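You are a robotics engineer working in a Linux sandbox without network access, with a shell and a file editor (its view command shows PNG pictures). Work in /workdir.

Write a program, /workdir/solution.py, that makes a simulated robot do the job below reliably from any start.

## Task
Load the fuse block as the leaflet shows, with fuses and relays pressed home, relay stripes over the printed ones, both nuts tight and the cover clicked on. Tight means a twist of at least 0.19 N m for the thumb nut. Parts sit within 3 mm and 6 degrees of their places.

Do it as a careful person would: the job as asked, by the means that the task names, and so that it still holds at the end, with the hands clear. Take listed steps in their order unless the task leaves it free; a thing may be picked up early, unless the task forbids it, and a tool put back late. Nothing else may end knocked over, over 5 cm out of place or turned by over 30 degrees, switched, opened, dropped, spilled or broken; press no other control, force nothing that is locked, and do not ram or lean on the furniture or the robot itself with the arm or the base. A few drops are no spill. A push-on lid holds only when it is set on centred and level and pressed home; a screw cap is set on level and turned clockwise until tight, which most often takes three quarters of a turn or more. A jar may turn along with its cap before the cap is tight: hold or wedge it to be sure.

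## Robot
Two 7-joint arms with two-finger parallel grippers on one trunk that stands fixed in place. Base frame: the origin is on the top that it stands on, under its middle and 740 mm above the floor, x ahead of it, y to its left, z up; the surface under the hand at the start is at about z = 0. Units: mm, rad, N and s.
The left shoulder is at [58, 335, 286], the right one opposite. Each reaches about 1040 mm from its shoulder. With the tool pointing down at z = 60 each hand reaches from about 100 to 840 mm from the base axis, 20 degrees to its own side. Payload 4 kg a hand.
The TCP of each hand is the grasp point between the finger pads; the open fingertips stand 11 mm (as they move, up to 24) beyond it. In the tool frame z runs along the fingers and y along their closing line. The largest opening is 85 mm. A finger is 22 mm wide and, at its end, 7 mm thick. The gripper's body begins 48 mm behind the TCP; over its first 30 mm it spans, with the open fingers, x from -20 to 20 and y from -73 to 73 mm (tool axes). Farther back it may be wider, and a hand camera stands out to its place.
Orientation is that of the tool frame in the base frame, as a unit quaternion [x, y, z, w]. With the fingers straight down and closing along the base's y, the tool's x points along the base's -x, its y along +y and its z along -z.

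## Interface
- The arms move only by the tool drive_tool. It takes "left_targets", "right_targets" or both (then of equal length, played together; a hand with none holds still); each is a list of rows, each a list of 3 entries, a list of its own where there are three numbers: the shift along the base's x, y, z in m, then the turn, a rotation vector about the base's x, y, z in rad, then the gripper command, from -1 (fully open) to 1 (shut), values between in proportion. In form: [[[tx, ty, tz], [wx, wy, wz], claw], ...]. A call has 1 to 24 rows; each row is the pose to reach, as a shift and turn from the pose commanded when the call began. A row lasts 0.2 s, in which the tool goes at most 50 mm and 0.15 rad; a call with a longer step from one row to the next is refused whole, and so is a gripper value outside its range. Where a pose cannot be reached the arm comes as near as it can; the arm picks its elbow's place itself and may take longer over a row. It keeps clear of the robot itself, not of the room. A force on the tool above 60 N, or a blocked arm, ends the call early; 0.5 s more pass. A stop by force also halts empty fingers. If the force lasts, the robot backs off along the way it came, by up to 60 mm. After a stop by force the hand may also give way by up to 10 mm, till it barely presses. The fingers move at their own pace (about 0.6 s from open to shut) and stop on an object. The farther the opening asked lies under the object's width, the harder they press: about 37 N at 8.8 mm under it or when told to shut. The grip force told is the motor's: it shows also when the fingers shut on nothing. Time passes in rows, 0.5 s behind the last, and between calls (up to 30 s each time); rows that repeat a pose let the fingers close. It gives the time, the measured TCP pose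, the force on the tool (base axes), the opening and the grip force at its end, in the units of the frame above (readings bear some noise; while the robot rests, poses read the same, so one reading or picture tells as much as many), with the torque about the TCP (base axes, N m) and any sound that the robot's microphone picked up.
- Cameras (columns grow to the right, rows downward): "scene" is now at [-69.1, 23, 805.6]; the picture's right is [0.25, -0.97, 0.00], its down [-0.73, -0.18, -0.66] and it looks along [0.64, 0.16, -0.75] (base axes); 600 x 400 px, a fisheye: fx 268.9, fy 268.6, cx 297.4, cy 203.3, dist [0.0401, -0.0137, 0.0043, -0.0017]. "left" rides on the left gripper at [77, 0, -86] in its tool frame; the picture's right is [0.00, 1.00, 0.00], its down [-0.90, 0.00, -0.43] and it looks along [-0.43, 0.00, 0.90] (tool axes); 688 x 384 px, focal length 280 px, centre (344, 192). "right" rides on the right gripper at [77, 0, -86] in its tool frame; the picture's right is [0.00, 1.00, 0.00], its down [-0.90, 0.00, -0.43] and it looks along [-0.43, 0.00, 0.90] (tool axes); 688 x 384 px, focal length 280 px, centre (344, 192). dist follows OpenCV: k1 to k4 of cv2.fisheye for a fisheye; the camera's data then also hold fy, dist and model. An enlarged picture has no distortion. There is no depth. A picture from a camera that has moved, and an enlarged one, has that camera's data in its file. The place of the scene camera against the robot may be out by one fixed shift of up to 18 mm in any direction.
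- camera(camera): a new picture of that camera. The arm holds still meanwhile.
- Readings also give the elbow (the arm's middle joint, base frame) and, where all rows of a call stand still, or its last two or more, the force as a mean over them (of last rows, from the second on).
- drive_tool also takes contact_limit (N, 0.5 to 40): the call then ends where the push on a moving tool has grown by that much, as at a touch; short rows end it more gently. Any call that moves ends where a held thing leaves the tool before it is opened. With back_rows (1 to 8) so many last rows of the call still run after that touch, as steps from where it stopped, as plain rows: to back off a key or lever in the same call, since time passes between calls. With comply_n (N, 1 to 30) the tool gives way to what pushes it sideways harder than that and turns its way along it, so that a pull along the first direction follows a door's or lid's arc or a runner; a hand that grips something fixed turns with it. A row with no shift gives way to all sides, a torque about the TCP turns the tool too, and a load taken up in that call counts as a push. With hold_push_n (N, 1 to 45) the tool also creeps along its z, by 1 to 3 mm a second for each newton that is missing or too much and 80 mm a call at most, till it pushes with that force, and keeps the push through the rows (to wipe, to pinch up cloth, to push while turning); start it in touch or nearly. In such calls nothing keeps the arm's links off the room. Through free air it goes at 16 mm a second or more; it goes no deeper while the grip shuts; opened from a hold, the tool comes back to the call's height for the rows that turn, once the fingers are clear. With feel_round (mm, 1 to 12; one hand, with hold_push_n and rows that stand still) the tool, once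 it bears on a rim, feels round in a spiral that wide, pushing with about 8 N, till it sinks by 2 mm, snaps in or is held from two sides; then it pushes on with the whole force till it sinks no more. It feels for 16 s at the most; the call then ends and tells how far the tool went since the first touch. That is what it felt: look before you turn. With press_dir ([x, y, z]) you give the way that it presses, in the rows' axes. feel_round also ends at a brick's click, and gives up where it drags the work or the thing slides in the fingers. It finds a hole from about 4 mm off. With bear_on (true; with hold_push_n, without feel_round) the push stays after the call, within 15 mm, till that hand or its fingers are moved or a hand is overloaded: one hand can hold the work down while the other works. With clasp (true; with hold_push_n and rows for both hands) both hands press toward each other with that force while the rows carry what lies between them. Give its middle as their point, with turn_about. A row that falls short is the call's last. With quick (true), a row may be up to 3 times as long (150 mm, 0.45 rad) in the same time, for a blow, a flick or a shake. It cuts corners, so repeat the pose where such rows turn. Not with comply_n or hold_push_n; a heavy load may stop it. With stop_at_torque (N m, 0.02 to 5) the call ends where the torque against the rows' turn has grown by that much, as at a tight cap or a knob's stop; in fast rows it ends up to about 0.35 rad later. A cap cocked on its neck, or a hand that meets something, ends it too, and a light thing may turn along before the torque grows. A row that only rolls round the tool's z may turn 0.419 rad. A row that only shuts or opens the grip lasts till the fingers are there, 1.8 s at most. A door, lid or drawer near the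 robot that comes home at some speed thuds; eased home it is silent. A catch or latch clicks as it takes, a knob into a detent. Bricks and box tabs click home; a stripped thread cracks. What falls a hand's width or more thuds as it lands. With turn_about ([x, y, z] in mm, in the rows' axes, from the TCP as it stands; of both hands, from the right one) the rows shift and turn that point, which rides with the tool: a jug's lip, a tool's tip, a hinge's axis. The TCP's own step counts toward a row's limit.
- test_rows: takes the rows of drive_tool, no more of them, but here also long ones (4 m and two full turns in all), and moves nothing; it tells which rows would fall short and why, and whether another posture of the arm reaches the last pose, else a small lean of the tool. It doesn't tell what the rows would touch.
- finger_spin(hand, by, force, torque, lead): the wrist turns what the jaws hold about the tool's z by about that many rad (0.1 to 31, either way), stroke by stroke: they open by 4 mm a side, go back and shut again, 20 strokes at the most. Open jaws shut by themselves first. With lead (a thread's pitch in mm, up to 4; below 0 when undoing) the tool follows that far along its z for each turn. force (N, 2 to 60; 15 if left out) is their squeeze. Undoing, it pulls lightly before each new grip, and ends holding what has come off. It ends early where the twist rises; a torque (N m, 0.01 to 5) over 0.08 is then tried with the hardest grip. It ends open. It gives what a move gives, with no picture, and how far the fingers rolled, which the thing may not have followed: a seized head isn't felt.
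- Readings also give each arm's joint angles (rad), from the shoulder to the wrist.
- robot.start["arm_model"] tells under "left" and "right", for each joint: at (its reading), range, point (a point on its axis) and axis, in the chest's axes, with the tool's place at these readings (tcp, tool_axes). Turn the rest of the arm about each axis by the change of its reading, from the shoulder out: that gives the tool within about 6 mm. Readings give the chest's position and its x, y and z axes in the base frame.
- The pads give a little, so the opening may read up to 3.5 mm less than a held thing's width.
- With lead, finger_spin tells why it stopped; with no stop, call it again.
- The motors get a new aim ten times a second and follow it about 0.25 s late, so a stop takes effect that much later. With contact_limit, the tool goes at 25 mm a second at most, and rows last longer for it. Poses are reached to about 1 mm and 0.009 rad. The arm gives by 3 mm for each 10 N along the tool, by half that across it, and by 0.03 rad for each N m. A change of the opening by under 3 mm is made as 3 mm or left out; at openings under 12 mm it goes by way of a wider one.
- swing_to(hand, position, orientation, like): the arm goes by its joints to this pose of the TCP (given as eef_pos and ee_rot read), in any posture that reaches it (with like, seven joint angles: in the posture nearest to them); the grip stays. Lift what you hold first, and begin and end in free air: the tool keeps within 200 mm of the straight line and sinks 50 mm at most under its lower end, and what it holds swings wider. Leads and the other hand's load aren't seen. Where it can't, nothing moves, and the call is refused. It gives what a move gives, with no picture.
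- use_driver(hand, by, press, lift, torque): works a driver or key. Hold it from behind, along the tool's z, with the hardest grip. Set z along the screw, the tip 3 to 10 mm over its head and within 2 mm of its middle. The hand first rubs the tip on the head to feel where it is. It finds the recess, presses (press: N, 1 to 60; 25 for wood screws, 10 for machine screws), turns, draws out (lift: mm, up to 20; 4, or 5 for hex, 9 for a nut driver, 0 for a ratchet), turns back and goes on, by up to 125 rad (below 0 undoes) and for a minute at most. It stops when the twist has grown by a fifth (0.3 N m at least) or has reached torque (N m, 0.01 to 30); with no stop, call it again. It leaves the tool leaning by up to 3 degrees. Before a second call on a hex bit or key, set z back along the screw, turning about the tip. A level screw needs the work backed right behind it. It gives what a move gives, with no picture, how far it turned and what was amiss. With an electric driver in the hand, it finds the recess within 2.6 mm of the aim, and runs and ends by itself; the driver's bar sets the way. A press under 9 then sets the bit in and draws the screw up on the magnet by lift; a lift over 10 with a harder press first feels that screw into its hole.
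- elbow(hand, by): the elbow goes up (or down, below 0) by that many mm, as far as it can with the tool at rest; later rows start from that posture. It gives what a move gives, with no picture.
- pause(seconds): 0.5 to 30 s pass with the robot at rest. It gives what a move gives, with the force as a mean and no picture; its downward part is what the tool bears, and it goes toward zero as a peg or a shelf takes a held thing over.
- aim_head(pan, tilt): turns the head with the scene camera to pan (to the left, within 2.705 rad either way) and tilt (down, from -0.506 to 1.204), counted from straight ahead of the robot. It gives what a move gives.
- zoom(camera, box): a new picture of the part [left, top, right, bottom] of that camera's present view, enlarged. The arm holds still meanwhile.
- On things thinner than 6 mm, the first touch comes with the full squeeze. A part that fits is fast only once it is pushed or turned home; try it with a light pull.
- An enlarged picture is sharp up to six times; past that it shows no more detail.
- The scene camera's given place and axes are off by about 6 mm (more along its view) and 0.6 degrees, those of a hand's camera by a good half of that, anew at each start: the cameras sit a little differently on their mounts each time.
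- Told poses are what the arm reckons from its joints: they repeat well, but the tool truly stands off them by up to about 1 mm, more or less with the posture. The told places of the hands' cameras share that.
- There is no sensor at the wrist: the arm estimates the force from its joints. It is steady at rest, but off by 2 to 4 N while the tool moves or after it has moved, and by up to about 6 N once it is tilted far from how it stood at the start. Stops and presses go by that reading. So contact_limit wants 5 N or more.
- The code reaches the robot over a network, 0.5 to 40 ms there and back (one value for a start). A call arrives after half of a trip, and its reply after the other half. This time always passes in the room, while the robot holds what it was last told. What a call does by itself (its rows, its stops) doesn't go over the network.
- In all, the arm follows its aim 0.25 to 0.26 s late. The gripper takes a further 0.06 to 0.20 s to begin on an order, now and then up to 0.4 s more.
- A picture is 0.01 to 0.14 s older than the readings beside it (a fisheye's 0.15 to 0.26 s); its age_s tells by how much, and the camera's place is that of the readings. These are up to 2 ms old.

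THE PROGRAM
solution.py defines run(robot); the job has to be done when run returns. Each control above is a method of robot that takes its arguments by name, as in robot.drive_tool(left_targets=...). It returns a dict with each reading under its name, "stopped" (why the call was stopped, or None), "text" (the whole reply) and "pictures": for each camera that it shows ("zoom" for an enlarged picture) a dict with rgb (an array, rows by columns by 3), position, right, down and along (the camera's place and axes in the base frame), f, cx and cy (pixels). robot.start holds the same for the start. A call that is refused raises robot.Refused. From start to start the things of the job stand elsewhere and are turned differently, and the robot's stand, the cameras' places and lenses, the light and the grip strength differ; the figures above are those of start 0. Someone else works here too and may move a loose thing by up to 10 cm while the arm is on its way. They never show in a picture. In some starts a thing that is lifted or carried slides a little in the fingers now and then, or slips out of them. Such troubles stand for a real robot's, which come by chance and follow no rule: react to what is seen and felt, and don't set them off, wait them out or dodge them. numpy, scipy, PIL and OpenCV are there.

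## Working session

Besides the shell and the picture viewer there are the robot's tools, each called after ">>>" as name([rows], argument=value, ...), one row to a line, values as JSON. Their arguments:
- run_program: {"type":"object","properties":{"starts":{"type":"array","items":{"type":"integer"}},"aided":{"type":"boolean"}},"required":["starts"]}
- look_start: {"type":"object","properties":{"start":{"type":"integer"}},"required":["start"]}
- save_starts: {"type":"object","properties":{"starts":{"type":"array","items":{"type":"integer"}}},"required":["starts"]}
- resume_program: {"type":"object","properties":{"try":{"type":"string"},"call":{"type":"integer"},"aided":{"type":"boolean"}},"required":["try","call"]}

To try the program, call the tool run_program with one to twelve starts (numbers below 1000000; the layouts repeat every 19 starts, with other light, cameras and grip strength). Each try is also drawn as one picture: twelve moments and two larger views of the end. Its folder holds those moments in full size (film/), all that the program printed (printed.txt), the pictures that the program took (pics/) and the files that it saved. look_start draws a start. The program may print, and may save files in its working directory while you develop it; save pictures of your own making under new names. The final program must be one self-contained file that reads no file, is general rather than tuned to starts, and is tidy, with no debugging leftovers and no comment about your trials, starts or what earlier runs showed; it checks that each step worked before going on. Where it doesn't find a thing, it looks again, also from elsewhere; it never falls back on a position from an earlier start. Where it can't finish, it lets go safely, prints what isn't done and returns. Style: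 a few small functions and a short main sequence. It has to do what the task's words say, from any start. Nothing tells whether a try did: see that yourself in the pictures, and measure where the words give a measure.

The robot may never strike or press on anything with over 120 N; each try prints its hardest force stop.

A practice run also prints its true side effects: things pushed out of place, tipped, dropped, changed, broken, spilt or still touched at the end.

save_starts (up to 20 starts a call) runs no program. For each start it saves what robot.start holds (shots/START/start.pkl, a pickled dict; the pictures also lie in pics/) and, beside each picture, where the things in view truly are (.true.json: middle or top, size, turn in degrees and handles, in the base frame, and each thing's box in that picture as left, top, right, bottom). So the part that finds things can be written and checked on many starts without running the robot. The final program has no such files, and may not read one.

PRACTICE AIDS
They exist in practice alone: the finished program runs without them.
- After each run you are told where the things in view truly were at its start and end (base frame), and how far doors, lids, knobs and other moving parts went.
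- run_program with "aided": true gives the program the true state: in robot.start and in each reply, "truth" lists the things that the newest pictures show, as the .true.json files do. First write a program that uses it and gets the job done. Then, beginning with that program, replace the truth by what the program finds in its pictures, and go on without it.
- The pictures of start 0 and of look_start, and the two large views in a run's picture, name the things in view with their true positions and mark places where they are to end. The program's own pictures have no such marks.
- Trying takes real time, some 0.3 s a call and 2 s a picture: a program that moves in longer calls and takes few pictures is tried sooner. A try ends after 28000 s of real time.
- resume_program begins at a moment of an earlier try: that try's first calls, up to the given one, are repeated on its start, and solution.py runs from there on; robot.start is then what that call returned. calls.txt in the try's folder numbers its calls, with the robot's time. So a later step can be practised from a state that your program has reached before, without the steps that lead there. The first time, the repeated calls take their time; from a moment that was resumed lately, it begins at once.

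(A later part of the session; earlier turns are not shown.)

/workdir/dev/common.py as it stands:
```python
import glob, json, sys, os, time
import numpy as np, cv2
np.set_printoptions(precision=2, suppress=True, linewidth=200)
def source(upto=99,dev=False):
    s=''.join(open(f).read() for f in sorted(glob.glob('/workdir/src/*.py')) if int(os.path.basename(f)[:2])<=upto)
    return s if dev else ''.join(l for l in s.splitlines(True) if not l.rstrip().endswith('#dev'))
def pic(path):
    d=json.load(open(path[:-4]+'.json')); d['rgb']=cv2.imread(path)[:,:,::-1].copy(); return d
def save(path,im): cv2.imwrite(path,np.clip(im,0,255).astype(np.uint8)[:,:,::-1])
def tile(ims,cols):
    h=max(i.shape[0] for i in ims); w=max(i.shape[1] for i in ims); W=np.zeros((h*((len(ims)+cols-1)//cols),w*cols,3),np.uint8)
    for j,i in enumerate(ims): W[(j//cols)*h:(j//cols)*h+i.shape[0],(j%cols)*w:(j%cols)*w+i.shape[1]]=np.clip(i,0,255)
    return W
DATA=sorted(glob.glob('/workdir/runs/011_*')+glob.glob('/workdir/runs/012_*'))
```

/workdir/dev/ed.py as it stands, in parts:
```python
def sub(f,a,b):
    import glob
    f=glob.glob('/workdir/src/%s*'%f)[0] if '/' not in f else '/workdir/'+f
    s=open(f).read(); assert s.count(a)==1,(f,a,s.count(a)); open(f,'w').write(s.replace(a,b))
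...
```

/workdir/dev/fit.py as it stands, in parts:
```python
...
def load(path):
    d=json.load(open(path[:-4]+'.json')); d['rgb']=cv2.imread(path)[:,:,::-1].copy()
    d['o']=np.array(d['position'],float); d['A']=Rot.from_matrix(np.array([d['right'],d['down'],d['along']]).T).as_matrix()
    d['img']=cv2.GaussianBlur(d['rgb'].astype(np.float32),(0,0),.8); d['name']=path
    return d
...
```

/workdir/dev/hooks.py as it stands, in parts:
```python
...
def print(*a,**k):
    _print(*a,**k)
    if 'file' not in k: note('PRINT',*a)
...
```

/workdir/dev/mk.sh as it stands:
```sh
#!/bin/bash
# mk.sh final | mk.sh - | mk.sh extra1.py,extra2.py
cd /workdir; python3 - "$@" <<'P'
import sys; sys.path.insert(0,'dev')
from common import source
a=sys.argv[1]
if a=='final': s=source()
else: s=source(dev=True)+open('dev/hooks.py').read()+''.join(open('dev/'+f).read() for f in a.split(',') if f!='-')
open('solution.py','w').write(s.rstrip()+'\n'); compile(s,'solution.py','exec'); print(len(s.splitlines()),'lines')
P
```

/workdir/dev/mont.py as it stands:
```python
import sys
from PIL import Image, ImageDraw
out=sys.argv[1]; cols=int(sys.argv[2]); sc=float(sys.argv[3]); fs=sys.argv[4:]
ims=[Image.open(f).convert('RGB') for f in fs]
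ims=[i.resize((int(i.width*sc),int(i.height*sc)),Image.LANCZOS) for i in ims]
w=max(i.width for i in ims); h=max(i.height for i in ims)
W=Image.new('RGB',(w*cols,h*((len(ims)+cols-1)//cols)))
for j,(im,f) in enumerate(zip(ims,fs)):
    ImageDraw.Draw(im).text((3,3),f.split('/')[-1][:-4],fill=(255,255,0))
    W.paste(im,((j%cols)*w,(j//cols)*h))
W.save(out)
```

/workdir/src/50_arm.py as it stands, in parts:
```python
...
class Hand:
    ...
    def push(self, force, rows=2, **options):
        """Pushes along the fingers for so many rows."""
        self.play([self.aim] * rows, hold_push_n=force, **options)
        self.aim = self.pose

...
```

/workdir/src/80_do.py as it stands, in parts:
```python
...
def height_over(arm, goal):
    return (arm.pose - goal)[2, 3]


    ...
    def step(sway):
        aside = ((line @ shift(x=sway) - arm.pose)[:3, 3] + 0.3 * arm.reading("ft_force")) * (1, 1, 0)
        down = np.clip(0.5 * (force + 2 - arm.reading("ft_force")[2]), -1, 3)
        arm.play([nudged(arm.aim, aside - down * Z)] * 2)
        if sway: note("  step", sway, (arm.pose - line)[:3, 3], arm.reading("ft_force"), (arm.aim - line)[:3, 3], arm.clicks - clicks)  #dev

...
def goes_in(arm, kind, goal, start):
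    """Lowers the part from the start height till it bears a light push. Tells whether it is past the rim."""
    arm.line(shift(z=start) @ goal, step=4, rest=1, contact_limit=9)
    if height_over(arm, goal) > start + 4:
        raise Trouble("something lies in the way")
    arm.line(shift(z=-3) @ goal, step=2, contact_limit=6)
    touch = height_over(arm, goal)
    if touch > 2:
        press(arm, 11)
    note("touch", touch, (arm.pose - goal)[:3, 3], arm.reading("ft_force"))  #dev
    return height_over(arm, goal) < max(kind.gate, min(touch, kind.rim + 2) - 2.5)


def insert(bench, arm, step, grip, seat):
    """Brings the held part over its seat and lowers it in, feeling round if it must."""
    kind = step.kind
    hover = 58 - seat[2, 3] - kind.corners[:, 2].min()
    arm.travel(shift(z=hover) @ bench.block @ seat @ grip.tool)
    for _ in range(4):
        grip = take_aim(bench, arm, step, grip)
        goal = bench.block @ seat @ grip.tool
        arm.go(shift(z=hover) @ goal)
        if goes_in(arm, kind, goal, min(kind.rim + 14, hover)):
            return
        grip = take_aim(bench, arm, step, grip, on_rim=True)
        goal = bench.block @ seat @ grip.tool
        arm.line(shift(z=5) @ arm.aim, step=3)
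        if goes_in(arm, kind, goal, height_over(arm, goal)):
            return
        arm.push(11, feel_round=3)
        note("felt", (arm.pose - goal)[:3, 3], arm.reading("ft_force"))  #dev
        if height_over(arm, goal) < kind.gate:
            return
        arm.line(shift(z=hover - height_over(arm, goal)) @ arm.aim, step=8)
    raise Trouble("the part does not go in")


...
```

```bash
cd /workdir; cat dev/log.py; echo; cat dev/off.py; echo; cat dev/res2.py; ls runs/045_start69 | head -20; tail -60 runs/045_start69/log.txt | cut -c1-220
```

```text
#!/usr/bin/env python3
# log.py run from_call to_call [all]
import sys,glob,re
r=sorted(glob.glob('/workdir/runs/%s*'%sys.argv[1]))[0]; a,b=int(sys.argv[2]),int(sys.argv[3]); prev=None
L=open(r+'/log.txt').read().splitlines()
for i,l in enumerate(L):
    m=re.match(r'\[(\d+)\|',l)
    if not m or not a<=int(m.group(1))<=b: continue
    if len(sys.argv)<5:
        if ' sink ' in l and i+1<len(L) and (' sink ' in L[i+1] or 'heard' in L[i+1]): continue
        if any(k in l for k in ('survey','spots','calibration v')): continue
    print(re.sub(r'\|\d+\]',']',re.sub(r' +',' ',l))[:150])

import sys,pickle,re; sys.path.insert(0,'/workdir/dev')
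from common import *
import builtins
exec(source(dev=True))
def note(*a): print(*[round(x,2) if isinstance(x,float) else x for x in a])
def note_survey(*a): pass
def note_call(*a): pass
def note_plan(*a): pass
def note_block(*a): pass
def note_fit(tag,kind,pose,view,q,*more,screens=()): print(tag,'q',round(q,2),place(pose,kind.middle).round(1),upward(pose),*more)
def rundir(r): return sorted(glob.glob('/workdir/runs/%s*'%r))[0]
def callpics(r):
    """call number -> picture path"""
    d=rundir(r); calls=[l.split() for l in open(d+'/calls.txt')]; nums=[int(c[0]) for c in calls if c[-1] in('zoom','camera')]
    fs=sorted([f for f in glob.glob(d+'/pics/*.png') if not os.path.basename(f).startswith('000')],key=lambda f:int(os.path.basename(f).split('_')[0]))
    assert len(fs)==len(nums),(len(fs),len(nums)); return dict(zip(nums,fs))
class Fake:
    class Refused(Exception): pass
    def __init__(s,r):
        s.dir=rundir(r); s.layout=int(s.dir.split('start')[-1])%19
        s.start=pickle.load(open('/workdir/shots/%d/start.pkl'%s.layout,'rb')); s.pics=callpics(r); s.queue=[]
        s.start['pictures']={n:pic(s.dir+'/pics/000_%s.png'%n) for n in('scene','left','right')}
    def aim_head(s,**k): pass
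    def camera(s,**k): return {'pictures':{'scene':pic(s.pics[2])}}
    def zoom(s,**k):
        p=pic(s.pics[s.queue.pop(0)]); p['position']=np.array(p['position']); return {'pictures':{'zoom':p}}
def put(arm,joints,opening=85.):
    p=arm.kinematics.forward(joints)[0]; n=arm.name
    arm.readings.update({n+'_eef_pos':p[:3,3],n+'_ee_rot':Rotation.from_matrix(p[:3,:3]).as_quat(),n+'_joint angles':joints,n+'_opening':opening}); arm.aim=p
ALL=[s for st in STAGES for s in st]
def bench_at(r,call,seated=0):
    f=Fake(r); b=Bench(f); b.park=lambda:None
    for a in b.arms: put(a,a.parked)
    L=open(f.dir+'/log.txt').read()
    m=re.search(r'calibrated .*\] \[([^\]]*)\]\n',L); b.offset=np.array(m.group(1).split(),float)
    m=re.search(r'\[%d\|\d+\] survey d\d+ \[([^\]]*)\]'%call,L); v=np.array(m.group(1).split(),float); b.block=shift(*v[:3])@spin(v[5])
    b.seated=ALL[:seated] if isinstance(seated,int) else [ALL[i] for i in seated]
    b.find_furniture_later=b.seated
    k=max(k for k in f.pics if k<=call and k-1 in f.pics); f.queue=[k-1,k]; b.survey()
    b.placed={s:None for s in b.seated}; f.queue=[k-1,k]; b.survey()
    f.later=sorted(j for j in f.pics if j>k)
    return f,b
def sighting_at(f,b,kind,n,point):
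    """examine with the n-th picture after the survey"""
    p=pic(f.pics[f.later[n]]); arm=b.arms[0]
    best=min(b.arms,key=lambda a:abs(length(np.array(point)-a.kinematics.foot)-380))
    v=View(p,best.gains); tool=v.told@inverse(CAMERA); j=best.kinematics.solve(tool)
    if j is not None: put(best,j)
    g=globals(); old=g['look_at']; g['look_at']=lambda *a:(best,v)
    try: return examine(b,kind,np.array(point,float),5)
    finally: g['look_at']=old
def put_tool(arm,tool,opening):
    j=arm.kinematics.solve(tool); n=arm.name
    if j is not None: arm.readings[n+'_joint angles']=j
    arm.readings.update({n+'_eef_pos':tool[:3,3],n+'_ee_rot':Rotation.from_matrix(tool[:3,:3]).as_quat(),n+'_opening':opening}); arm.aim=tool
class Run:
    """A finished try: its log, its pictures by log call number, its calibrated bench."""
    def __init__(s,r):
        s.r=r; s.dir=rundir(r); s.L=open(s.dir+'/log.txt').read().splitlines(); s.P=callpics(r)
        s.refused=[s.num(l) for l in s.L if 'swing refused' in l]
        s.surveys=[s.num(l) for l in s.L if '] survey' in l]
        s.f=Fake(r); b=s.b=Bench(s.f); b.park=lambda:None
        b.offset=np.array(re.search(r'calibrated .*\] \[([^\]]*)\]\n','\n'.join(s.L)).group(1).split(),float)
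        s.survey(s.surveys[1]); c=s.dir+'/corr.pkl'
        if not os.path.exists(c):
            out={}
            for arm in b.arms:
                S=[]
                for l in s.L:
                    if 'calibration view '+arm.name in l:
                        v=s.view(s.num(l),arm); pose,q=b.search_block(BLOCK,[v],b.block,45,(-3,0,3),arm.fingers()); S+=[(v,pose)]*int(q>0.6)
                out[arm.name]=calibrate(S)[0]
            pickle.dump(out,open(c,'wb'))
        for arm in b.arms: arm.correction=pickle.load(open(c,'rb'))[arm.name]
    def num(s,l): return int(re.match(r'\[(\d+)\|',l).group(1))
    def call(s,c): c-=sum(x<=c for x in s.refused); return max(k for k in s.P if k<=c)
    def survey(s,c,placed=0):
        b=s.b; l=[l for l in s.L if '] survey' in l and s.num(l)<=c][-1]
        v=np.array(re.search(r'\[([^\]]*)\] cpu',l).group(1).split(),float); b.block=shift(*v[:3])@spin(v[5])
        for a in b.arms: put(a,a.parked)
        b.placed={st:None for st in (ALL[:placed] if isinstance(placed,int) else [ALL[i] for i in placed])}
        k=s.call(s.num(l)); s.f.queue=[k-1,k]; b.survey(); return b
    def arm(s,c):
        tool=View(pic(s.P[s.call(c)])).told@inverse(CAMERA); return None
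    def view(s,c,arm,opening=85.):
        v=View(pic(s.P[s.call(c)]),arm.gains,arm.correction); put(arm.other,arm.other.parked); put_tool(arm,v.told@inverse(CAMERA),opening); return v
def overlay(view,solids,pose,screens=(),text=''):
    im=np.clip(view.rgb,0,255).astype(np.uint8)
    try:
        for a in view.project(edge_points(solids,pose,view,screens,1.5)[0]): cv2.circle(im,tuple((a*16).astype(int).tolist()),14,(255,0,255),-1,cv2.LINE_AA,4)
    except ValueError: pass
    cv2.putText(im,text,(5,22),0,0.7,(255,255,0),2); return im
def sheet(ims,cols,scale=1.,out='/workdir/pics/m.png'):
    ims=[cv2.resize(np.ascontiguousarray(i),None,fx=scale,fy=scale,interpolation=cv2.INTER_AREA) for i in ims]
    h,w=max(i.shape[0] for i in ims),max(i.shape[1] for i in ims); W=np.zeros((h*((len(ims)+cols-1)//cols),w*cols,3),np.uint8)
    for k,i in enumerate(ims): W[k//cols*h:k//cols*h+i.shape[0],k%cols*w:k%cols*w+i.shape[1]]=i
    cv2.imwrite(out,W[...,::-1])

# python3 dev/res2.py RUN survey_call placed(list or int) steps(list) : solution for resume_program at that survey
import sys; sys.path.insert(0,'/workdir/dev')
import off,subprocess
from off import *
off.note=lambda *a:None
R=Run(sys.argv[1]); c=max(k for k in R.surveys if k<=int(sys.argv[2])); placed=eval(sys.argv[3]); placed=list(range(placed)) if isinstance(placed,int) else list(placed)
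b=R.survey(c,placed)
def plain(x): return {k:plain(v) for k,v in x.items()} if isinstance(x,dict) else np.asarray(x).tolist()
d={k:plain(R.f.start[k]) for k in('arm_model','chest position','chest axes')}
cal=plain(dict(gains=b.gains,offset=b.offset,block=b.block,arms={a.name:dict(gains=a.gains,correction=a.correction) for a in b.arms}))
open('/workdir/dev/_emb.py','w').write('''
_EMB=%r
_CAL=%r
def run(robot):
    robot.start.update(_EMB); g=np.full((20,20,3),(103,125,104),np.uint8); robot.start['pictures']={n:{'rgb':g} for n in('left','right','scene')}
    b=Bench(_Count(robot)); b.gains,b.offset,b.block=(np.array(_CAL[k]) for k in('gains','offset','block'))
    for a in b.arms: a.gains,a.correction=(np.array(_CAL['arms'][a.name][k]) for k in('gains','correction'))
    ALL=[s for st in STAGES for s in st]; b.seated=[ALL[i] for i in %r]; b.placed={s:None for s in b.seated}
    complete(b,[ALL[i] for i in %s]); let_go(b); print('seated',[s.name for s in b.seated][-6:])
'''%(d,cal,placed,sys.argv[4]))
subprocess.run(['/workdir/dev/mk.sh','_emb.py']); print('resume at call',R.call(c)-2)
calls.txt
corr.pkl
d001_survey.jpg
d002_survey.jpg
d003_examine.jpg
d004_pick.jpg
d005_inhand.jpg
d006_block.jpg
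d007_inhand.jpg
d008_block.jpg
d009_seated.jpg
d010_survey.jpg
d011_examine.jpg
d012_pick.jpg
d013_inhand.jpg
d014_block.jpg
d015_inhand.jpg
d016_block.jpg
d017_seated.jpg
d018_survey.jpg
[1659|2869] stroke 4.2 1.52 13.9 [ 2.8 -0.7  0.5] 0.12 [ 0.2  1.2 24.4]
[1664|2877] stroke 4.6 1.82 13.7 [ 1.3 -1.7  3.4] 0.14 [ 0.3  1.1 24.3]
[1668|2881] block d184 q 0.88 [-0.3  0.9 -0.1  0.6 -0.   0.1]
[1668|2881] seated d185 q 0.93 at [348.8 -51.7  39.4] up [0. 0. 1.] [-0.   0.1 -6.3  0.   0.  -0. ]
[1673|2890] stroke 4.3 1.62 11.0 [ 1.9 -2.   3.4] 0.17 [ 0.5  1.1 24.2]
[1678|2899] stroke 4.5 1.82 13.9 [ 2.  -1.6  2.6] 0.28 [ 0.4  1.1 24. ]
[1683|2908] stroke 4.6 1.92 13.9 [ 2.  -2.7  3.3] 0.06 [ 0.3  1.3 24.3]
[1688|2918] stroke 4.4 1.62 13.6 [ 2.1 -1.9  4.2] 0.26 [ 0.2  1.2 24. ]
[1693|2927] stroke 4.7 1.62 13.3 [ 1.6 -1.5  3. ] 0.1 [ 0.6  0.7 23.8]
[1698|2936] stroke 4.5 1.72 13.4 [ 1.2 -2.8  2.2] 0.26 [ 0.5  1.1 24.1]
[1702|2940] block d186 q 0.88 [ 0.4 -0.  -0.3  0.6  0.1 -0.3]
[1702|2940] seated d187 q 0.91 at [347.9 -52.4  39. ] up [0. 0. 1.] [-0.   0.1 -6.5  0.   0.   0. ]
[1712|2957] find 0.77
[1712|2957] survey d188 [314.1  37.8   0.    0.    0.  -87.7] cpu 75.49
[1712|2957] spots 236@171,22 -13@406,-468
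[1716|2967] examine d189 q 0.76 at [169.2  21.4  29. ] up [0. 0. 1.] 173.02 0.801395 0
[1716|2967] PLAN fuse puller left w 18.0 m 6 z [-0. -0. -1.] landing None
[1723|2983] pick d190 q 0.95 at [167.9  20.5  29. ] up [0. 0. 1.] 1 [0. 0. 1.]
[1730|2997] block d191 q 0.75 [ 0.4 -0.6  0.5  0.1  0.   0.3]
[1730|2997] in hand d192 q 0.6 at [288.2 -61.8  87. ] up [0. 0. 1.] [-0.7  0.5 -0.1 -0.   1.4 -0. ]
[1733|3003]   call left drive_tool stopped in row 11 (left hand): CONTACT
[1741|3010] touch 11.84 [-0.14  0.61 -1.06] [-0.1  1.   0.8]
[1741|3010] pressed 0 [ 0.2  -0.61 -0.91] [-0.1  1.   0.8]
[1744|3013] block d193 q 0.76 [ 0.2  0.2 -0.7 -0.  -0.   0. ]
[1744|3013] seated d194 q 0.93 at [287.2 -62.1  36.5] up [0. 0. 1.] [-0.   0.1  0.6  0.   0.   0. ]
[1750|3021] find 0.76
[1750|3021] survey d195 [314.1  37.7   0.    0.    0.  -87.7] cpu 80.05
[1750|3021] spots 4413@457,-3 3712@453,16
[1754|3029] examine d196 q 0.92 at [456.7   4.4  15. ] up [0. 0. 1.] 3754.09 0.76504755 0
[1754|3029] PLAN cover left w 41.0 m 6 z [ 0. -0. -1.] landing None
[1761|3051] pick d197 q 0.88 at [456.2   3.7  14.8] up [0. 0. 1.] 1 [-0. -0.  1.]
[1768|3068] block d198 q 0.69 [ 0.6 -1.3 -0.1 -0.5 -0.2  0.4]
[1768|3068] in hand d199 q 0.51 at [286.   47.9  73.2] up [0. 0. 1.] [1.1 3.1 0.5 0.1 0.2 0.1]
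[1771|3074]   call left drive_tool stopped in row 2 (left hand): CONTACT
[1774|3076] touch 21.86 [-0.13 -0.48 21.76] [ 1.  -1.2 -0.1]
[1775|3076] block d200 q 0.63 [ 0.1  1.2 -0.6  0.5  0.2 -0.2]
[1775|3076] in hand d201 q 0.46 at [280.7  47.1  50.9] up [0. 0. 1.] [ 0.  -0.7  0.   0.1  0.1 -0. ]
[1778|3083]   call left drive_tool stopped in row 9 (left hand): CONTACT
[1781|3086] touch 11.21 [ 0.67  0.2  11.21] [2.  0.7 1.7]
[1782|3096]   call left drive_tool the left tool went since the first touch: [6.9, -3.7, 0.0]
[1782|3096] felt [ 7.47 -3.6  10.91] [-2.   2.2  6.1]
[1784|3097] block d202 q 0.62 [ 4.7  5.4  0.3  0.1  0.  -1.8]
[1784|3097] in hand d203 q 0.39 at [290.5  42.   70.2] up [0. 0. 1.] [ 1.9  0.  -0.1  0.1  0.1  0.1]
[1787|3102]   call left drive_tool stopped in row 3 (left hand): CONTACT
[1791|3106]   call left drive_tool heard: snap
[1792|3106] touch 16.21 [ 1.24 -1.07  9.31] [ 1.4 -2.9  0.9]
[1793|3106] block d204 q 0.67 [-0.7 -0.5  0.2  0.3  0.2 -0.2]
[1793|3106] in hand d205 q 0.46 at [287.4  44.1  41.6] up [0. 0. 1.] [-0.9 -2.  -0.   0.3 -0.1 -0.2]
[1796|3111]   call left drive_tool stopped in row 4 (left hand): CONTACT
[1799|3114] touch 7.11 [-1.01  0.81  7.11] [-1.5 -0.9  0.4]
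[1800|3122]   call left drive_tool the left tool went since the first touch: [-0.7, 0.8, -0.1] | stopped in row 2 (left hand): it sank and bears again, or is held from two sides; the commanded pose is now the measured on
[1800|3122] felt [-1.61  1.51  7.01] [-0.7  1.4 -0.1]
[1802|3124] block d206 q 0.23 [ 1.4 -0.2  0.3 -0.3  0.   0.4]
[1802|3124] PRINT cover: the block is no longer there
[1812|3146] find 0.03
[1812|3146] PRINT cover: the block is not in sight
[1819|3165] find 0.03
[1819|3165] PRINT cover: the block is not in sight
[1821|3178]   call left drive_tool stopped in row 3 (left hand): the force on the tool passed its limit at 60 N (the readings are from after the stop); the commanded pose is now the measured one
[1824|3182] PRINT Not done: cover
```

```bash
cd /workdir; python3 dev/mont.py pics/m.png 3 0.75 runs/045_start69/d197* runs/045_start69/d198* runs/045_start69/d199* runs/045_start69/d200* runs/045_start69/d201* runs/045_start69/d203* runs/045_start69/d204* runs/045_start69/d205* runs/045_start69/d206*; grep -h -A14 "PLAN cover" runs/04[345]*/log.txt | grep -E "in hand|touch|pressed|PLAN" | cut -c1-160
```

```text
[1719|2962] PLAN cover right w 41.0 m 6 z [ 0. -0. -1.] landing None
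[1729|2993] in hand d200 q 0.84 at [367.2 -63.8  72.8] up [0. 0. 1.] [-0.  -0.9 -0.1  0.5  0.2  0.2]
[1735|3002] touch 3.74 [ 0.04 -1.24  3.24] [-3.8 -1.4 -0.2]
[1740|3006] pressed 1 [-2.38  0.89 -0.6 ] [-3.2  0.2  1.7]
[1741|2912] PLAN cover left w 41.0 m 6 z [ 0.  0. -1.] landing None
[1751|2927] in hand d192 q 0.78 at [297.3 130.6  72.7] up [0. 0. 1.] [-0.1 -0.2 -0.2 -0.1 -0.1  0.1]
[1754|2933] touch 1.55 [ 0.27 -0.07  1.55] [0.6 0.8 3.2]
[1757|2936] pressed 1 [0.2  0.48 0.52] [ 0.1 -0.9  2.4]
[1613|2771] PLAN cover right w 41.0 m 6 z [-0. -0. -1.] landing None
[1623|2786] in hand d186 q 0.76 at [319.4 -36.9  72.7] up [0. 0. 1.] [-0.4 -1.2 -0.3  0.2  0.1 -0.5]
[1629|2794] touch 2.45 [-0.03  0.79  2.45] [0.1 1.2 2.1]
[1633|2798] pressed 1 [-0.86 -1.64  1.38] [0.7 0.9 1.1]
[1612|2763] PLAN cover right w 41.0 m 6 z [ 0. -0. -1.] landing None
[1622|2793] in hand d188 q 0.76 at [303.6  18.2  72.6] up [0. 0. 1.] [ 2.5 -0.1 -0.4  0.   0.3  0.2]
[1625|2799] touch 1.76 [ 0.07 -0.5   1.76] [-1.1 -0.3  2.2]
[1629|2803] pressed 1 [2.29 0.17 0.95] [-0.6 -1.8  1.8]
[1629|2744] PLAN cover left w 41.0 m 6 z [ 0.  0. -1.] landing None
[1639|2758] in hand d187 q 0.88 at [311.5  16.9  73.1] up [0. 0. 1.] [-0.1 -0.7  0.7 -0.1 -0.1 -0.1]
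[1642|2764] touch 1.44 [ 0.03 -0.28  1.44] [ 0.5 -0.8  1.1]
[1646|2768] pressed 1 [ 0.51  1.34 -0.27] [ 1.3 -0.8  1. ]
[1809|3055] PLAN cover left w 41.0 m 6 z [ 0.  0. -1.] landing None
[1819|3071] in hand d199 q 0.79 at [289.4 148.4  72.6] up [0. 0. 1.] [ 2.8 -1.4 -0.1 -0.3  0.1 -0. ]
[1822|3076] touch 1.71 [-0.24 -0.05  1.71] [ 1.2 -0.5  1.6]
[1825|3079] pressed 1 [-2.96  0.93  0.62] [ 2.7 -1.4  1.8]
[1814|3017] PLAN cover right w 41.0 m 6 z [-0.  0. -1.] landing None
[1824|3047] in hand d204 q 0.87 at [263.  -43.   72.5] up [0. 0. 1.] [-0.6 -1.1 -0.2  0.2  0.3  0.1]
[1827|3053] touch 1.85 [-0.09  0.13  1.85] [ 0.6 -0.6  1.4]
[1831|3057] pressed 1 [-0.26 -1.06  0.68] [1.4 1.3 0.7]
[1782|3058] PLAN cover left w 41.0 m 6 z [-0. -0. -1.] landing None
[1792|3090] in hand d203 q 0.86 at [361.   49.   71.8] up [0. 0. 1.] [-0.1  0.8 -0.8 -0.3 -0.3 -0.1]
[1798|3098] touch 2.37 [ 0.15 -0.42  2.07] [1.1 0.9 2.7]
[1802|3102] pressed 1 [-0.43  0.93  1.14] [ 1.4 -0.6  3.1]
[3163|5433] PLAN cover left w 41.0 m 6 z [-0.  0. -1.] landing None
[3173|5448] in hand d481 q 0.84 at [295.1  34.   73.4] up [0. 0. 1.] [ 0.2 -0.8 -0.  -0.4  0.1  0.2]
[3176|5454] touch 1.3 [0.16 0.1  1.3 ] [-1.2  2.8 -1.6]
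[3180|5458] pressed 1 [-0.2   0.48  0.15] [-0.9  3.  -2.8]
[2556|4403] PLAN cover right w 41.0 m 6 z [-0.  0. -1.] landing None
[2566|4418] in hand d238 q 0.89 at [242.4  43.4  71.9] up [0. 0. 1.] [-0.6 -0.3 -0.8  0.1  0.3 -0.2]
[2569|4424] touch 1.56 [0.2  0.45 1.56] [ 1.5 -0.5 -0.7]
[2573|4427] pressed 1 [-0.85 -0.1   1.2 ] [ 1.5  1.9 -1.3]
[3862|6483] PLAN cover left w 41.0 m 6 z [-0.  0. -1.] landing None
[3872|6517] in hand d442 q 0.89 at [ 405.6 -212.5   73.7] up [0. 0. 1.] [-2.2 -0.3  0.4 -0.2 -0.3 -0.1]
[3875|6523] touch 1.73 [ 0.19 -0.12  1.73] [ 0.  -4.2  0.9]
[3880|6527] pressed 1 [-2.38 -0.45 -0.03] [ 0.4 -4.6  0.8]
[1754|3029] PLAN cover left w 41.0 m 6 z [ 0. -0. -1.] landing None
[1768|3068] in hand d199 q 0.51 at [286.   47.9  73.2] up [0. 0. 1.] [1.1 3.1 0.5 0.1 0.2 0.1]
[1774|3076] touch 21.86 [-0.13 -0.48 21.76] [ 1.  -1.2 -0.1]
[1775|3076] in hand d201 q 0.46 at [280.7  47.1  50.9] up [0. 0. 1.] [ 0.  -0.7  0.   0.1  0.1 -0. ]
[1781|3086] touch 11.21 [ 0.67  0.2  11.21] [2.  0.7 1.7]
[1782|3096]   call left drive_tool the left tool went since the first touch: [6.9, -3.7, 0.0]
[1784|3097] in hand d203 q 0.39 at [290.5  42.   70.2] up [0. 0. 1.] [ 1.9  0.  -0.1  0.1  0.1  0.1]
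```

View /workdir/pics/m.png

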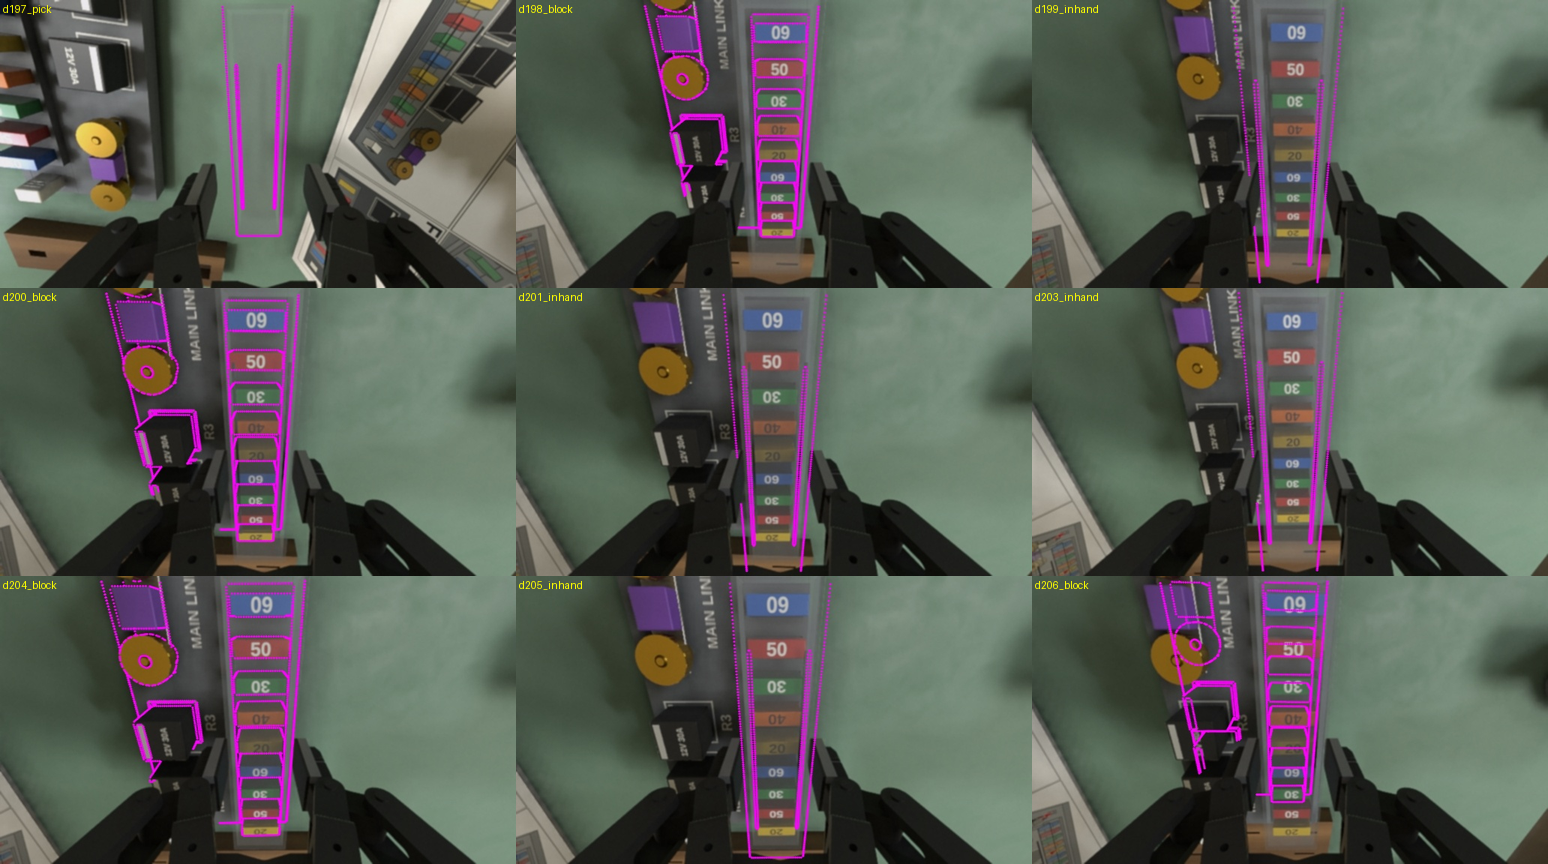

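```bash
cd /workdir; cat dev/ed.py; PYTHONPATH=dev python3 - <<'E'
from ed import *
sub('80','''    """Lowers the part from the start height till it bears a light push. Tells whether it is past the rim."""
''','''    """Lowers the part from the start height till it bears a light push. Tells whether it is past the rim."""
    clicks = arm.clicks
''')
sub('80','''    return height_over(arm, goal) < max(kind.gate, min(touch, kind.rim + 2) - 2.5)''','''    return arm.clicks > clicks or height_over(arm, goal) < max(kind.gate, min(touch, kind.rim + 2) - 2.5)''')
sub('80','''    kind = step.kind
    hover =''','''    kind, clicks = step.kind, arm.clicks
    hover =''')
sub('80','''        if height_over(arm, goal) < kind.gate:''','''        if arm.clicks > clicks or height_over(arm, goal) < kind.gate:''')
E
grep -n -E "PRINT|PLAN" runs/045_start59/log.txt | cut -c1-150
```

```text
def sub(f,a,b):
    import glob
    f=glob.glob('/workdir/src/%s*'%f)[0] if '/' not in f else '/workdir/'+f
    s=open(f).read(); assert s.count(a)==1,(f,a,s.count(a)); open(f,'w').write(s.replace(a,b))
def between(f,a,b,new):
    import glob
    f=glob.glob('/workdir/src/%s*'%f)[0] if '/' not in f else '/workdir/'+f
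    s=open(f).read(); assert s.count(a)==1,(f,a,s.count(a)); i=s.index(a); j=s.index(b,i+1) if b else len(s); open(f,'w').write(s[:i]+new+s[j:])
15:[46|92] PLAN yellow fuse 1 left w 30.0 m 6 z [-0. -0. -1.] landing None
30:[102|190] PLAN red fuse 2 left w 30.0 m 6 z [ 0. -0. -1.] landing None
32:[107|195] PRINT red fuse 2: the part is no longer there
37:[116|206] PLAN red fuse 2 left w 30.0 m 6 z [ 0. -0. -1.] landing None
53:[183|306] PLAN green fuse 3 left w 30.0 m 6 z [ 0. -0. -1.] landing None
68:[237|397] PLAN blue fuse 4 right w 34.3 m 6 z [-0.15  0.21 -0.97] landing (array([148., 152.,   5.]), array([1., 0., 0.]))
76:[290|477] PLAN blue fuse 4 right w 30.0 m 6 z [ 0.  0. -1.] landing None
91:[346|560] PLAN yellow fuse 5 left w 30.0 m 6 z [ 0.  0. -1.] landing None
106:[401|655] PLAN orange fuse 6 left w 30.0 m 3 z [ 0. -0. -1.] landing None
122:[466|753] PLAN green fuse 7 right w 30.0 m 6 z [-0. -0. -1.] landing None
137:[524|843] PLAN red fuse 8 right w 30.0 m 6 z [-0. -0. -1.] landing None
152:[582|941] PLAN blue fuse 9 right w 30.0 m 6 z [-0.26 -0.04 -0.97] landing (array([178., 228.,   5.]), array([1., 0., 0.]))
158:[607|990] PLAN blue fuse 9 right w 30.0 m 6 z [ 0.  0. -1.] landing None
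173:[662|1084] PLAN relay 1 left w 27.7 m 6 z [ 0.  0. -1.] landing None
189:[719|1178] PLAN relay 2 right w 27.7 m 6 z [ 0.    0.01 -1.  ] landing None
332:[1322|2220] PLAN relay 3 right w 0 m 0 z [-0.5  -0.29 -0.82] landing (array([ 172., -236.,   14.]), array([1., 0., 0.]))
335:[1331|2233] PRINT relay 3: the part is no longer there
455:[1803|3015] PLAN relay 3 left w 27.7 m 6 z [-0.01 -0.5  -0.87] landing (array([200., 100.,  12.]), array([0., 0., 1.]))
457:[1809|3024] PRINT relay 3: the part is no longer there
578:[2313|3919] PRINT relay 3: the part is not in sight
583:[2323|3935] PLAN main link left w 18.0 m 6 z [ 0. -0. -1.] landing None
595:[2352|3992] PLAN nut 1 right w 26.0 m 6 z [ 0.  0. -1.] landing None
691:[2731|4646] PLAN nut 2 left w 26.0 m 6 z [ 0.07 -0.25 -0.97] landing (array([  80., -170.,    0.]), array([0., 0., 1.]))
697:[2755|4688] PLAN nut 2 left w 26.0 m 6 z [-0.  0. -1.] landing None
792:[3138|5372] PLAN fuse puller right w 18.0 m 6 z [ 0.  0. -1.] landing None
805:[3163|5433] PLAN cover left w 41.0 m 6 z [-0.  0. -1.] landing None
815:[3188|5470] PRINT Not done: relay 3
```

```bash
cd /workdir; sed -n '186,225p;330,336p' runs/045_start59/log.txt | cut -c1-170
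```

```text
[711|1163] spots 700@124,-264 566@139,-44 34@396,-467 -43@304,-467 -188@283,-63 -214@238,-395
[715|1174] examine d093 q 0.36 at [ 120.1 -266.    13.8] up [-1. -0. -0.] 652.78 0.76375437 0
[719|1178] examine d094 q 0.84 at [138.5 -44.8  13.9] up [1. 0. 0.] 549.95 0.8092248 0
[719|1178] PLAN relay 2 right w 27.7 m 6 z [ 0.    0.01 -1.  ] landing None
[726|1197] pick d095 q 0.76 at [140.9 -44.5  13.7] up [1. 0. 0.] 1 [1. 0. 0.]
[732|1210] swing refused
[745|1226] in hand d096 q 0.6 at [172.8 198.1 140. ] up [1. 0. 0.] [ 1.1 -2.   0.1  0.3 -0.3  0.2]
[760|1252] block d097 q 0.79 [ 0.3 -1.2  0.1  0.3  0.1  0.8]
[760|1252] in hand d098 q 0.92 at [353.7  68.7  82. ] up [0. 0. 1.] [ 1.6 -1.4 -0.6 -0.5 -1.7  0.2]
[763|1258]   call left drive_tool stopped in row 11 (left hand): CONTACT
[766|1261] touch 10.17 [ 0.41 -0.13 10.17] [-0.7  1.8 -0.4]
[767|1261] block d099 q 0.82 [-0.  -0.2 -0.5  0.3  0.1 -0.1]
[767|1261] in hand d100 q 0.83 at [353.3  71.1  45.2] up [0. 0. 1.] [-1.2 -0.1  0.   0.1 -0.3  0.2]
[770|1265]   call left drive_tool stopped in row 7 (left hand): CONTACT
[775|1269] touch 6.23 [-0.53  0.28  3.13] [ 0.1  0.2 -3.3]
[779|1273]   call left drive_tool heard: snap
[780|1274] pressed 1 [-0.79  1.07 -0.52] [-0.3  1.  -3.6]
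[783|1276] block d101 q 0.81 [-0.6 -0.5 -0.2  0.2  0.1  0.6]
[783|1276] seated d102 q 0.78 at [351.8  70.7  34.7] up [0. 0. 1.] [ 0.  -0.   0.5  0.  -0.   0. ]
[789|1290] find 0.77
[789|1290] survey d103 [323.2  23.1   0.   -0.   -0.  -90.8] cpu 51.69
[789|1290] spots 697@124,-264 83@280,100 34@396,-467 -37@304,-467 -200@283,-63 -214@238,-395
[793|1300] examine d104 q 0.42 at [ 121.1 -267.3   13.9] up [1. 0. 0.] 657.96 0.768465 0
[797|1305] examine d105 q 0.53 at [279.5  95.1  38.1] up [1. 0. 0.] 81.1 0.09660857 22
[803|1317] examine d106 q 0.15 at [ 376.7 -448.4   13.8] up [-0. -1. -0.] -145.09 -0.21803 0
[806|1321] examine d107 q 0.13 at [ 285.5 -451.    22.8] up [0. 1. 0.] -222.03 -0.29980186 9
[810|1329] examine d108 q 0.38 at [282.7 -24.8  22. ] up [-0. -0. -1.] -58.59 -0.09454881 9
[814|1336] examine d109 q 0.37 at [ 241.2 -403.4   25.1] up [0. 0. 1.] -2.6 -0.004058657 0
[814|1336] spots 697@124,-264 83@280,100 34@396,-467 -37@304,-467 -200@283,-63 -214@238,-395
[820|1351] examine d110 q 0.42 at [ 120.9 -267.1   13.9] up [1. 0. 0.] 657.16 0.7726307 0
[825|1358] examine d111 q 0.41 at [313.7  97.6  24. ] up [-0. -1. -0.] 176.52 0.15339923 9
[831|1371] examine d112 q 0.18 at [ 373.3 -459.5   13.8] up [-1. -0. -0.] -107.48 -0.12041516 0
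[834|1375] examine d113 q 0.1 at [ 285.6 -463.9   57.5] up [-0. -0. -1.] -524.2 -0.31145072 45
[838|1383] examine d114 q 0.32 at [273.1 -22.4  35.7] up [1. 0. 0.] 21.83 0.020496195 22
[842|1391] examine d115 q 0.36 at [ 226.3 -410.4   13.9] up [0. 1. 0.] -3.69 -0.0039147655 0
[846|1397] spots 448@129,-264 202@130,-247 -17@250,-390 -19@304,-391 -50@295,-445 -340@318,-247 -419@238,-268
[852|1411] examine d116 q 0.49 at [ 119.6 -264.6   13.9] up [1. 0. 0.] 521.5 0.49253708 0
[859|1427] examine d117 q 0.2 at [ 289.3 -401.6   13.8] up [0. 1. 0.] 5.29 0.007841418 0
[862|1431] examine d118 q 0.12 at [ 300.1 -453.2   59.1] up [-0. -1. -0.] -402.19 -0.39278242 45
[865|1436] examine d119 q 0.12 at [ 322.6 -235.3   13. ] up [-0. -0. -1.] -226.05 -0.3912945 0
[1319|2217] spots -257@425,285
[1322|2220] examine d206 q 0.09 at [430.7 261.6  12.9] up [-0. -0. -1.] -258.47 -0.30418828 0
[1322|2220] PLAN relay 3 right w 0 m 0 z [-0.5  -0.29 -0.82] landing (array([ 172., -236.,   14.]), array([1., 0., 0.]))
[1330|2233]   call right drive_tool right hand out of reach, approached as far as the arm can: row 1 (row 1: the arm would meet the robot's body; short by 3.0 mm and 0.0 
[1331|2233] pick d207 q 0.31 at [ 125.2 -267.4   14.4] up [1. 0. 0.] 2 [ 1.    0.03 -0.03]
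[1331|2233] PRINT relay 3: the part is no longer there
[1338|2241] find 0.76
```

```bash
cd /workdir; python3 dev/mont.py pics/m.png 3 0.75 runs/045_start59/d093* runs/045_start59/d104* runs/045_start59/d110* runs/045_start59/d116* runs/045_start59/d207* $(ls runs/045_start59/d*pick* | awk -F/ '$3>"d207"' | head -1); sed -n '453,457p' runs/045_start59/log.txt | cut -c1-170; python3 - <<'E'
import json,glob
for f in glob.glob('/workdir/shots/2/pics/*scene*.true.json')+glob.glob('/workdir/shots/2/*scene*.true.json'):
    d=json.load(open(f))
    d=d if isinstance(d,list) else d.get('things',d)
    for t in d: print({k:v for k,v in t.items() if k!='box'})
E
```

```text
[1800|3012] spots -247@425,285
[1803|3015] examine d303 q 0.08 at [431.  261.7  13. ] up [-0. -0. -1.] -252.33 -0.29731214 0
[1803|3015] PLAN relay 3 left w 27.7 m 6 z [-0.01 -0.5  -0.87] landing (array([200., 100.,  12.]), array([0., 0., 1.]))
[1809|3024] pick d304 q 0.34 at [372.3 108.8  28.1] up [0. 0. 1.] 2 [ 0.07 -0.08  0.99]
[1809|3024] PRINT relay 3: the part is no longer there
{'name': 'fuse block', 'centre': [330.0, 20.0, 23.0], 'size': [224.0, 112.0, 45.0], 'yaw': -90.0, 'tilt': 0, 'foot_top_z': [0.0, 45.0]}
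{'name': 'main fuse link', 'centre': [237.0, -264.0, 8.0], 'size': [68.0, 18.0, 15.0], 'yaw': -160.0, 'tilt': 0, 'foot_top_z': [0.0, 15.0]}
{'name': 'fuse puller', 'centre': [324.0, -331.0, 19.0], 'size': [12.0, 18.0, 38.0], 'yaw': 20.0, 'tilt': 0, 'foot_top_z': [0.0, 38.0]}
{'name': 'yellow fuse', 'centre': [169.0, 50.0, 5.0], 'size': [9.0, 30.0, 35.0], 'yaw': -1.0, 'tilt': 89, 'foot_top_z': [0.0, 9.0]}
{'name': 'red fuse', 'centre': [498.0, 287.0, 5.0], 'size': [9.0, 30.0, 35.0], 'yaw': -118.0, 'tilt': 89, 'foot_top_z': [0.0, 9.0]}
{'name': 'green fuse', 'centre': [392.0, 364.0, 5.0], 'size': [9.0, 30.0, 35.0], 'yaw': -81.0, 'tilt': 89, 'foot_top_z': [0.0, 9.0]}
{'name': 'blue fuse', 'centre': [167.0, 296.0, 5.0], 'size': [9.0, 30.0, 35.0], 'yaw': -172.0, 'tilt': 89, 'foot_top_z': [0.0, 9.0]}
{'name': 'yellow fuse', 'centre': [416.0, 66.0, 5.0], 'size': [9.0, 30.0, 35.0], 'yaw': -1.0, 'tilt': 89, 'foot_top_z': [0.0, 9.0]}
{'name': 'orange fuse', 'centre': [232.0, 54.0, 5.0], 'size': [9.0, 30.0, 35.0], 'yaw': -83.0, 'tilt': 89, 'foot_top_z': [0.0, 9.0]}
{'name': 'green fuse', 'centre': [94.0, 65.0, 5.0], 'size': [9.0, 30.0, 35.0], 'yaw': 109.0, 'tilt': 89, 'foot_top_z': [0.0, 9.0]}
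{'name': 'red fuse', 'centre': [216.0, -43.0, 5.0], 'size': [9.0, 30.0, 35.0], 'yaw': 39.0, 'tilt': 89, 'foot_top_z': [0.0, 9.0]}
{'name': 'blue fuse', 'centre': [126.0, 229.0, 5.0], 'size': [9.0, 30.0, 35.0], 'yaw': 36.0, 'tilt': 89, 'foot_top_z': [0.0, 9.0]}
{'name': 'relay', 'centre': [145.0, -48.0, 14.0], 'size': [28.0, 28.0, 38.0], 'yaw': -42.0, 'tilt': 90, 'foot_top_z': [0.0, 28.0]}
{'name': 'relay', 'centre': [193.0, -200.0, 14.0], 'size': [28.0, 28.0, 38.0], 'yaw': -87.0, 'tilt': 90, 'foot_top_z': [0.0, 28.0]}
{'name': 'relay', 'centre': [123.0, -258.0, 19.0], 'size': [28.0, 28.0, 38.0], 'yaw': -82.0, 'tilt': 106, 'foot_top_z': [0.0, 37.0]}
{'name': 'thumb nut', 'centre': [126.0, -230.0, 7.0], 'size': [26.0, 26.0, 14.0], 'yaw': 1.0, 'tilt': 0, 'foot_top_z': [0.0, 14.0]}
```

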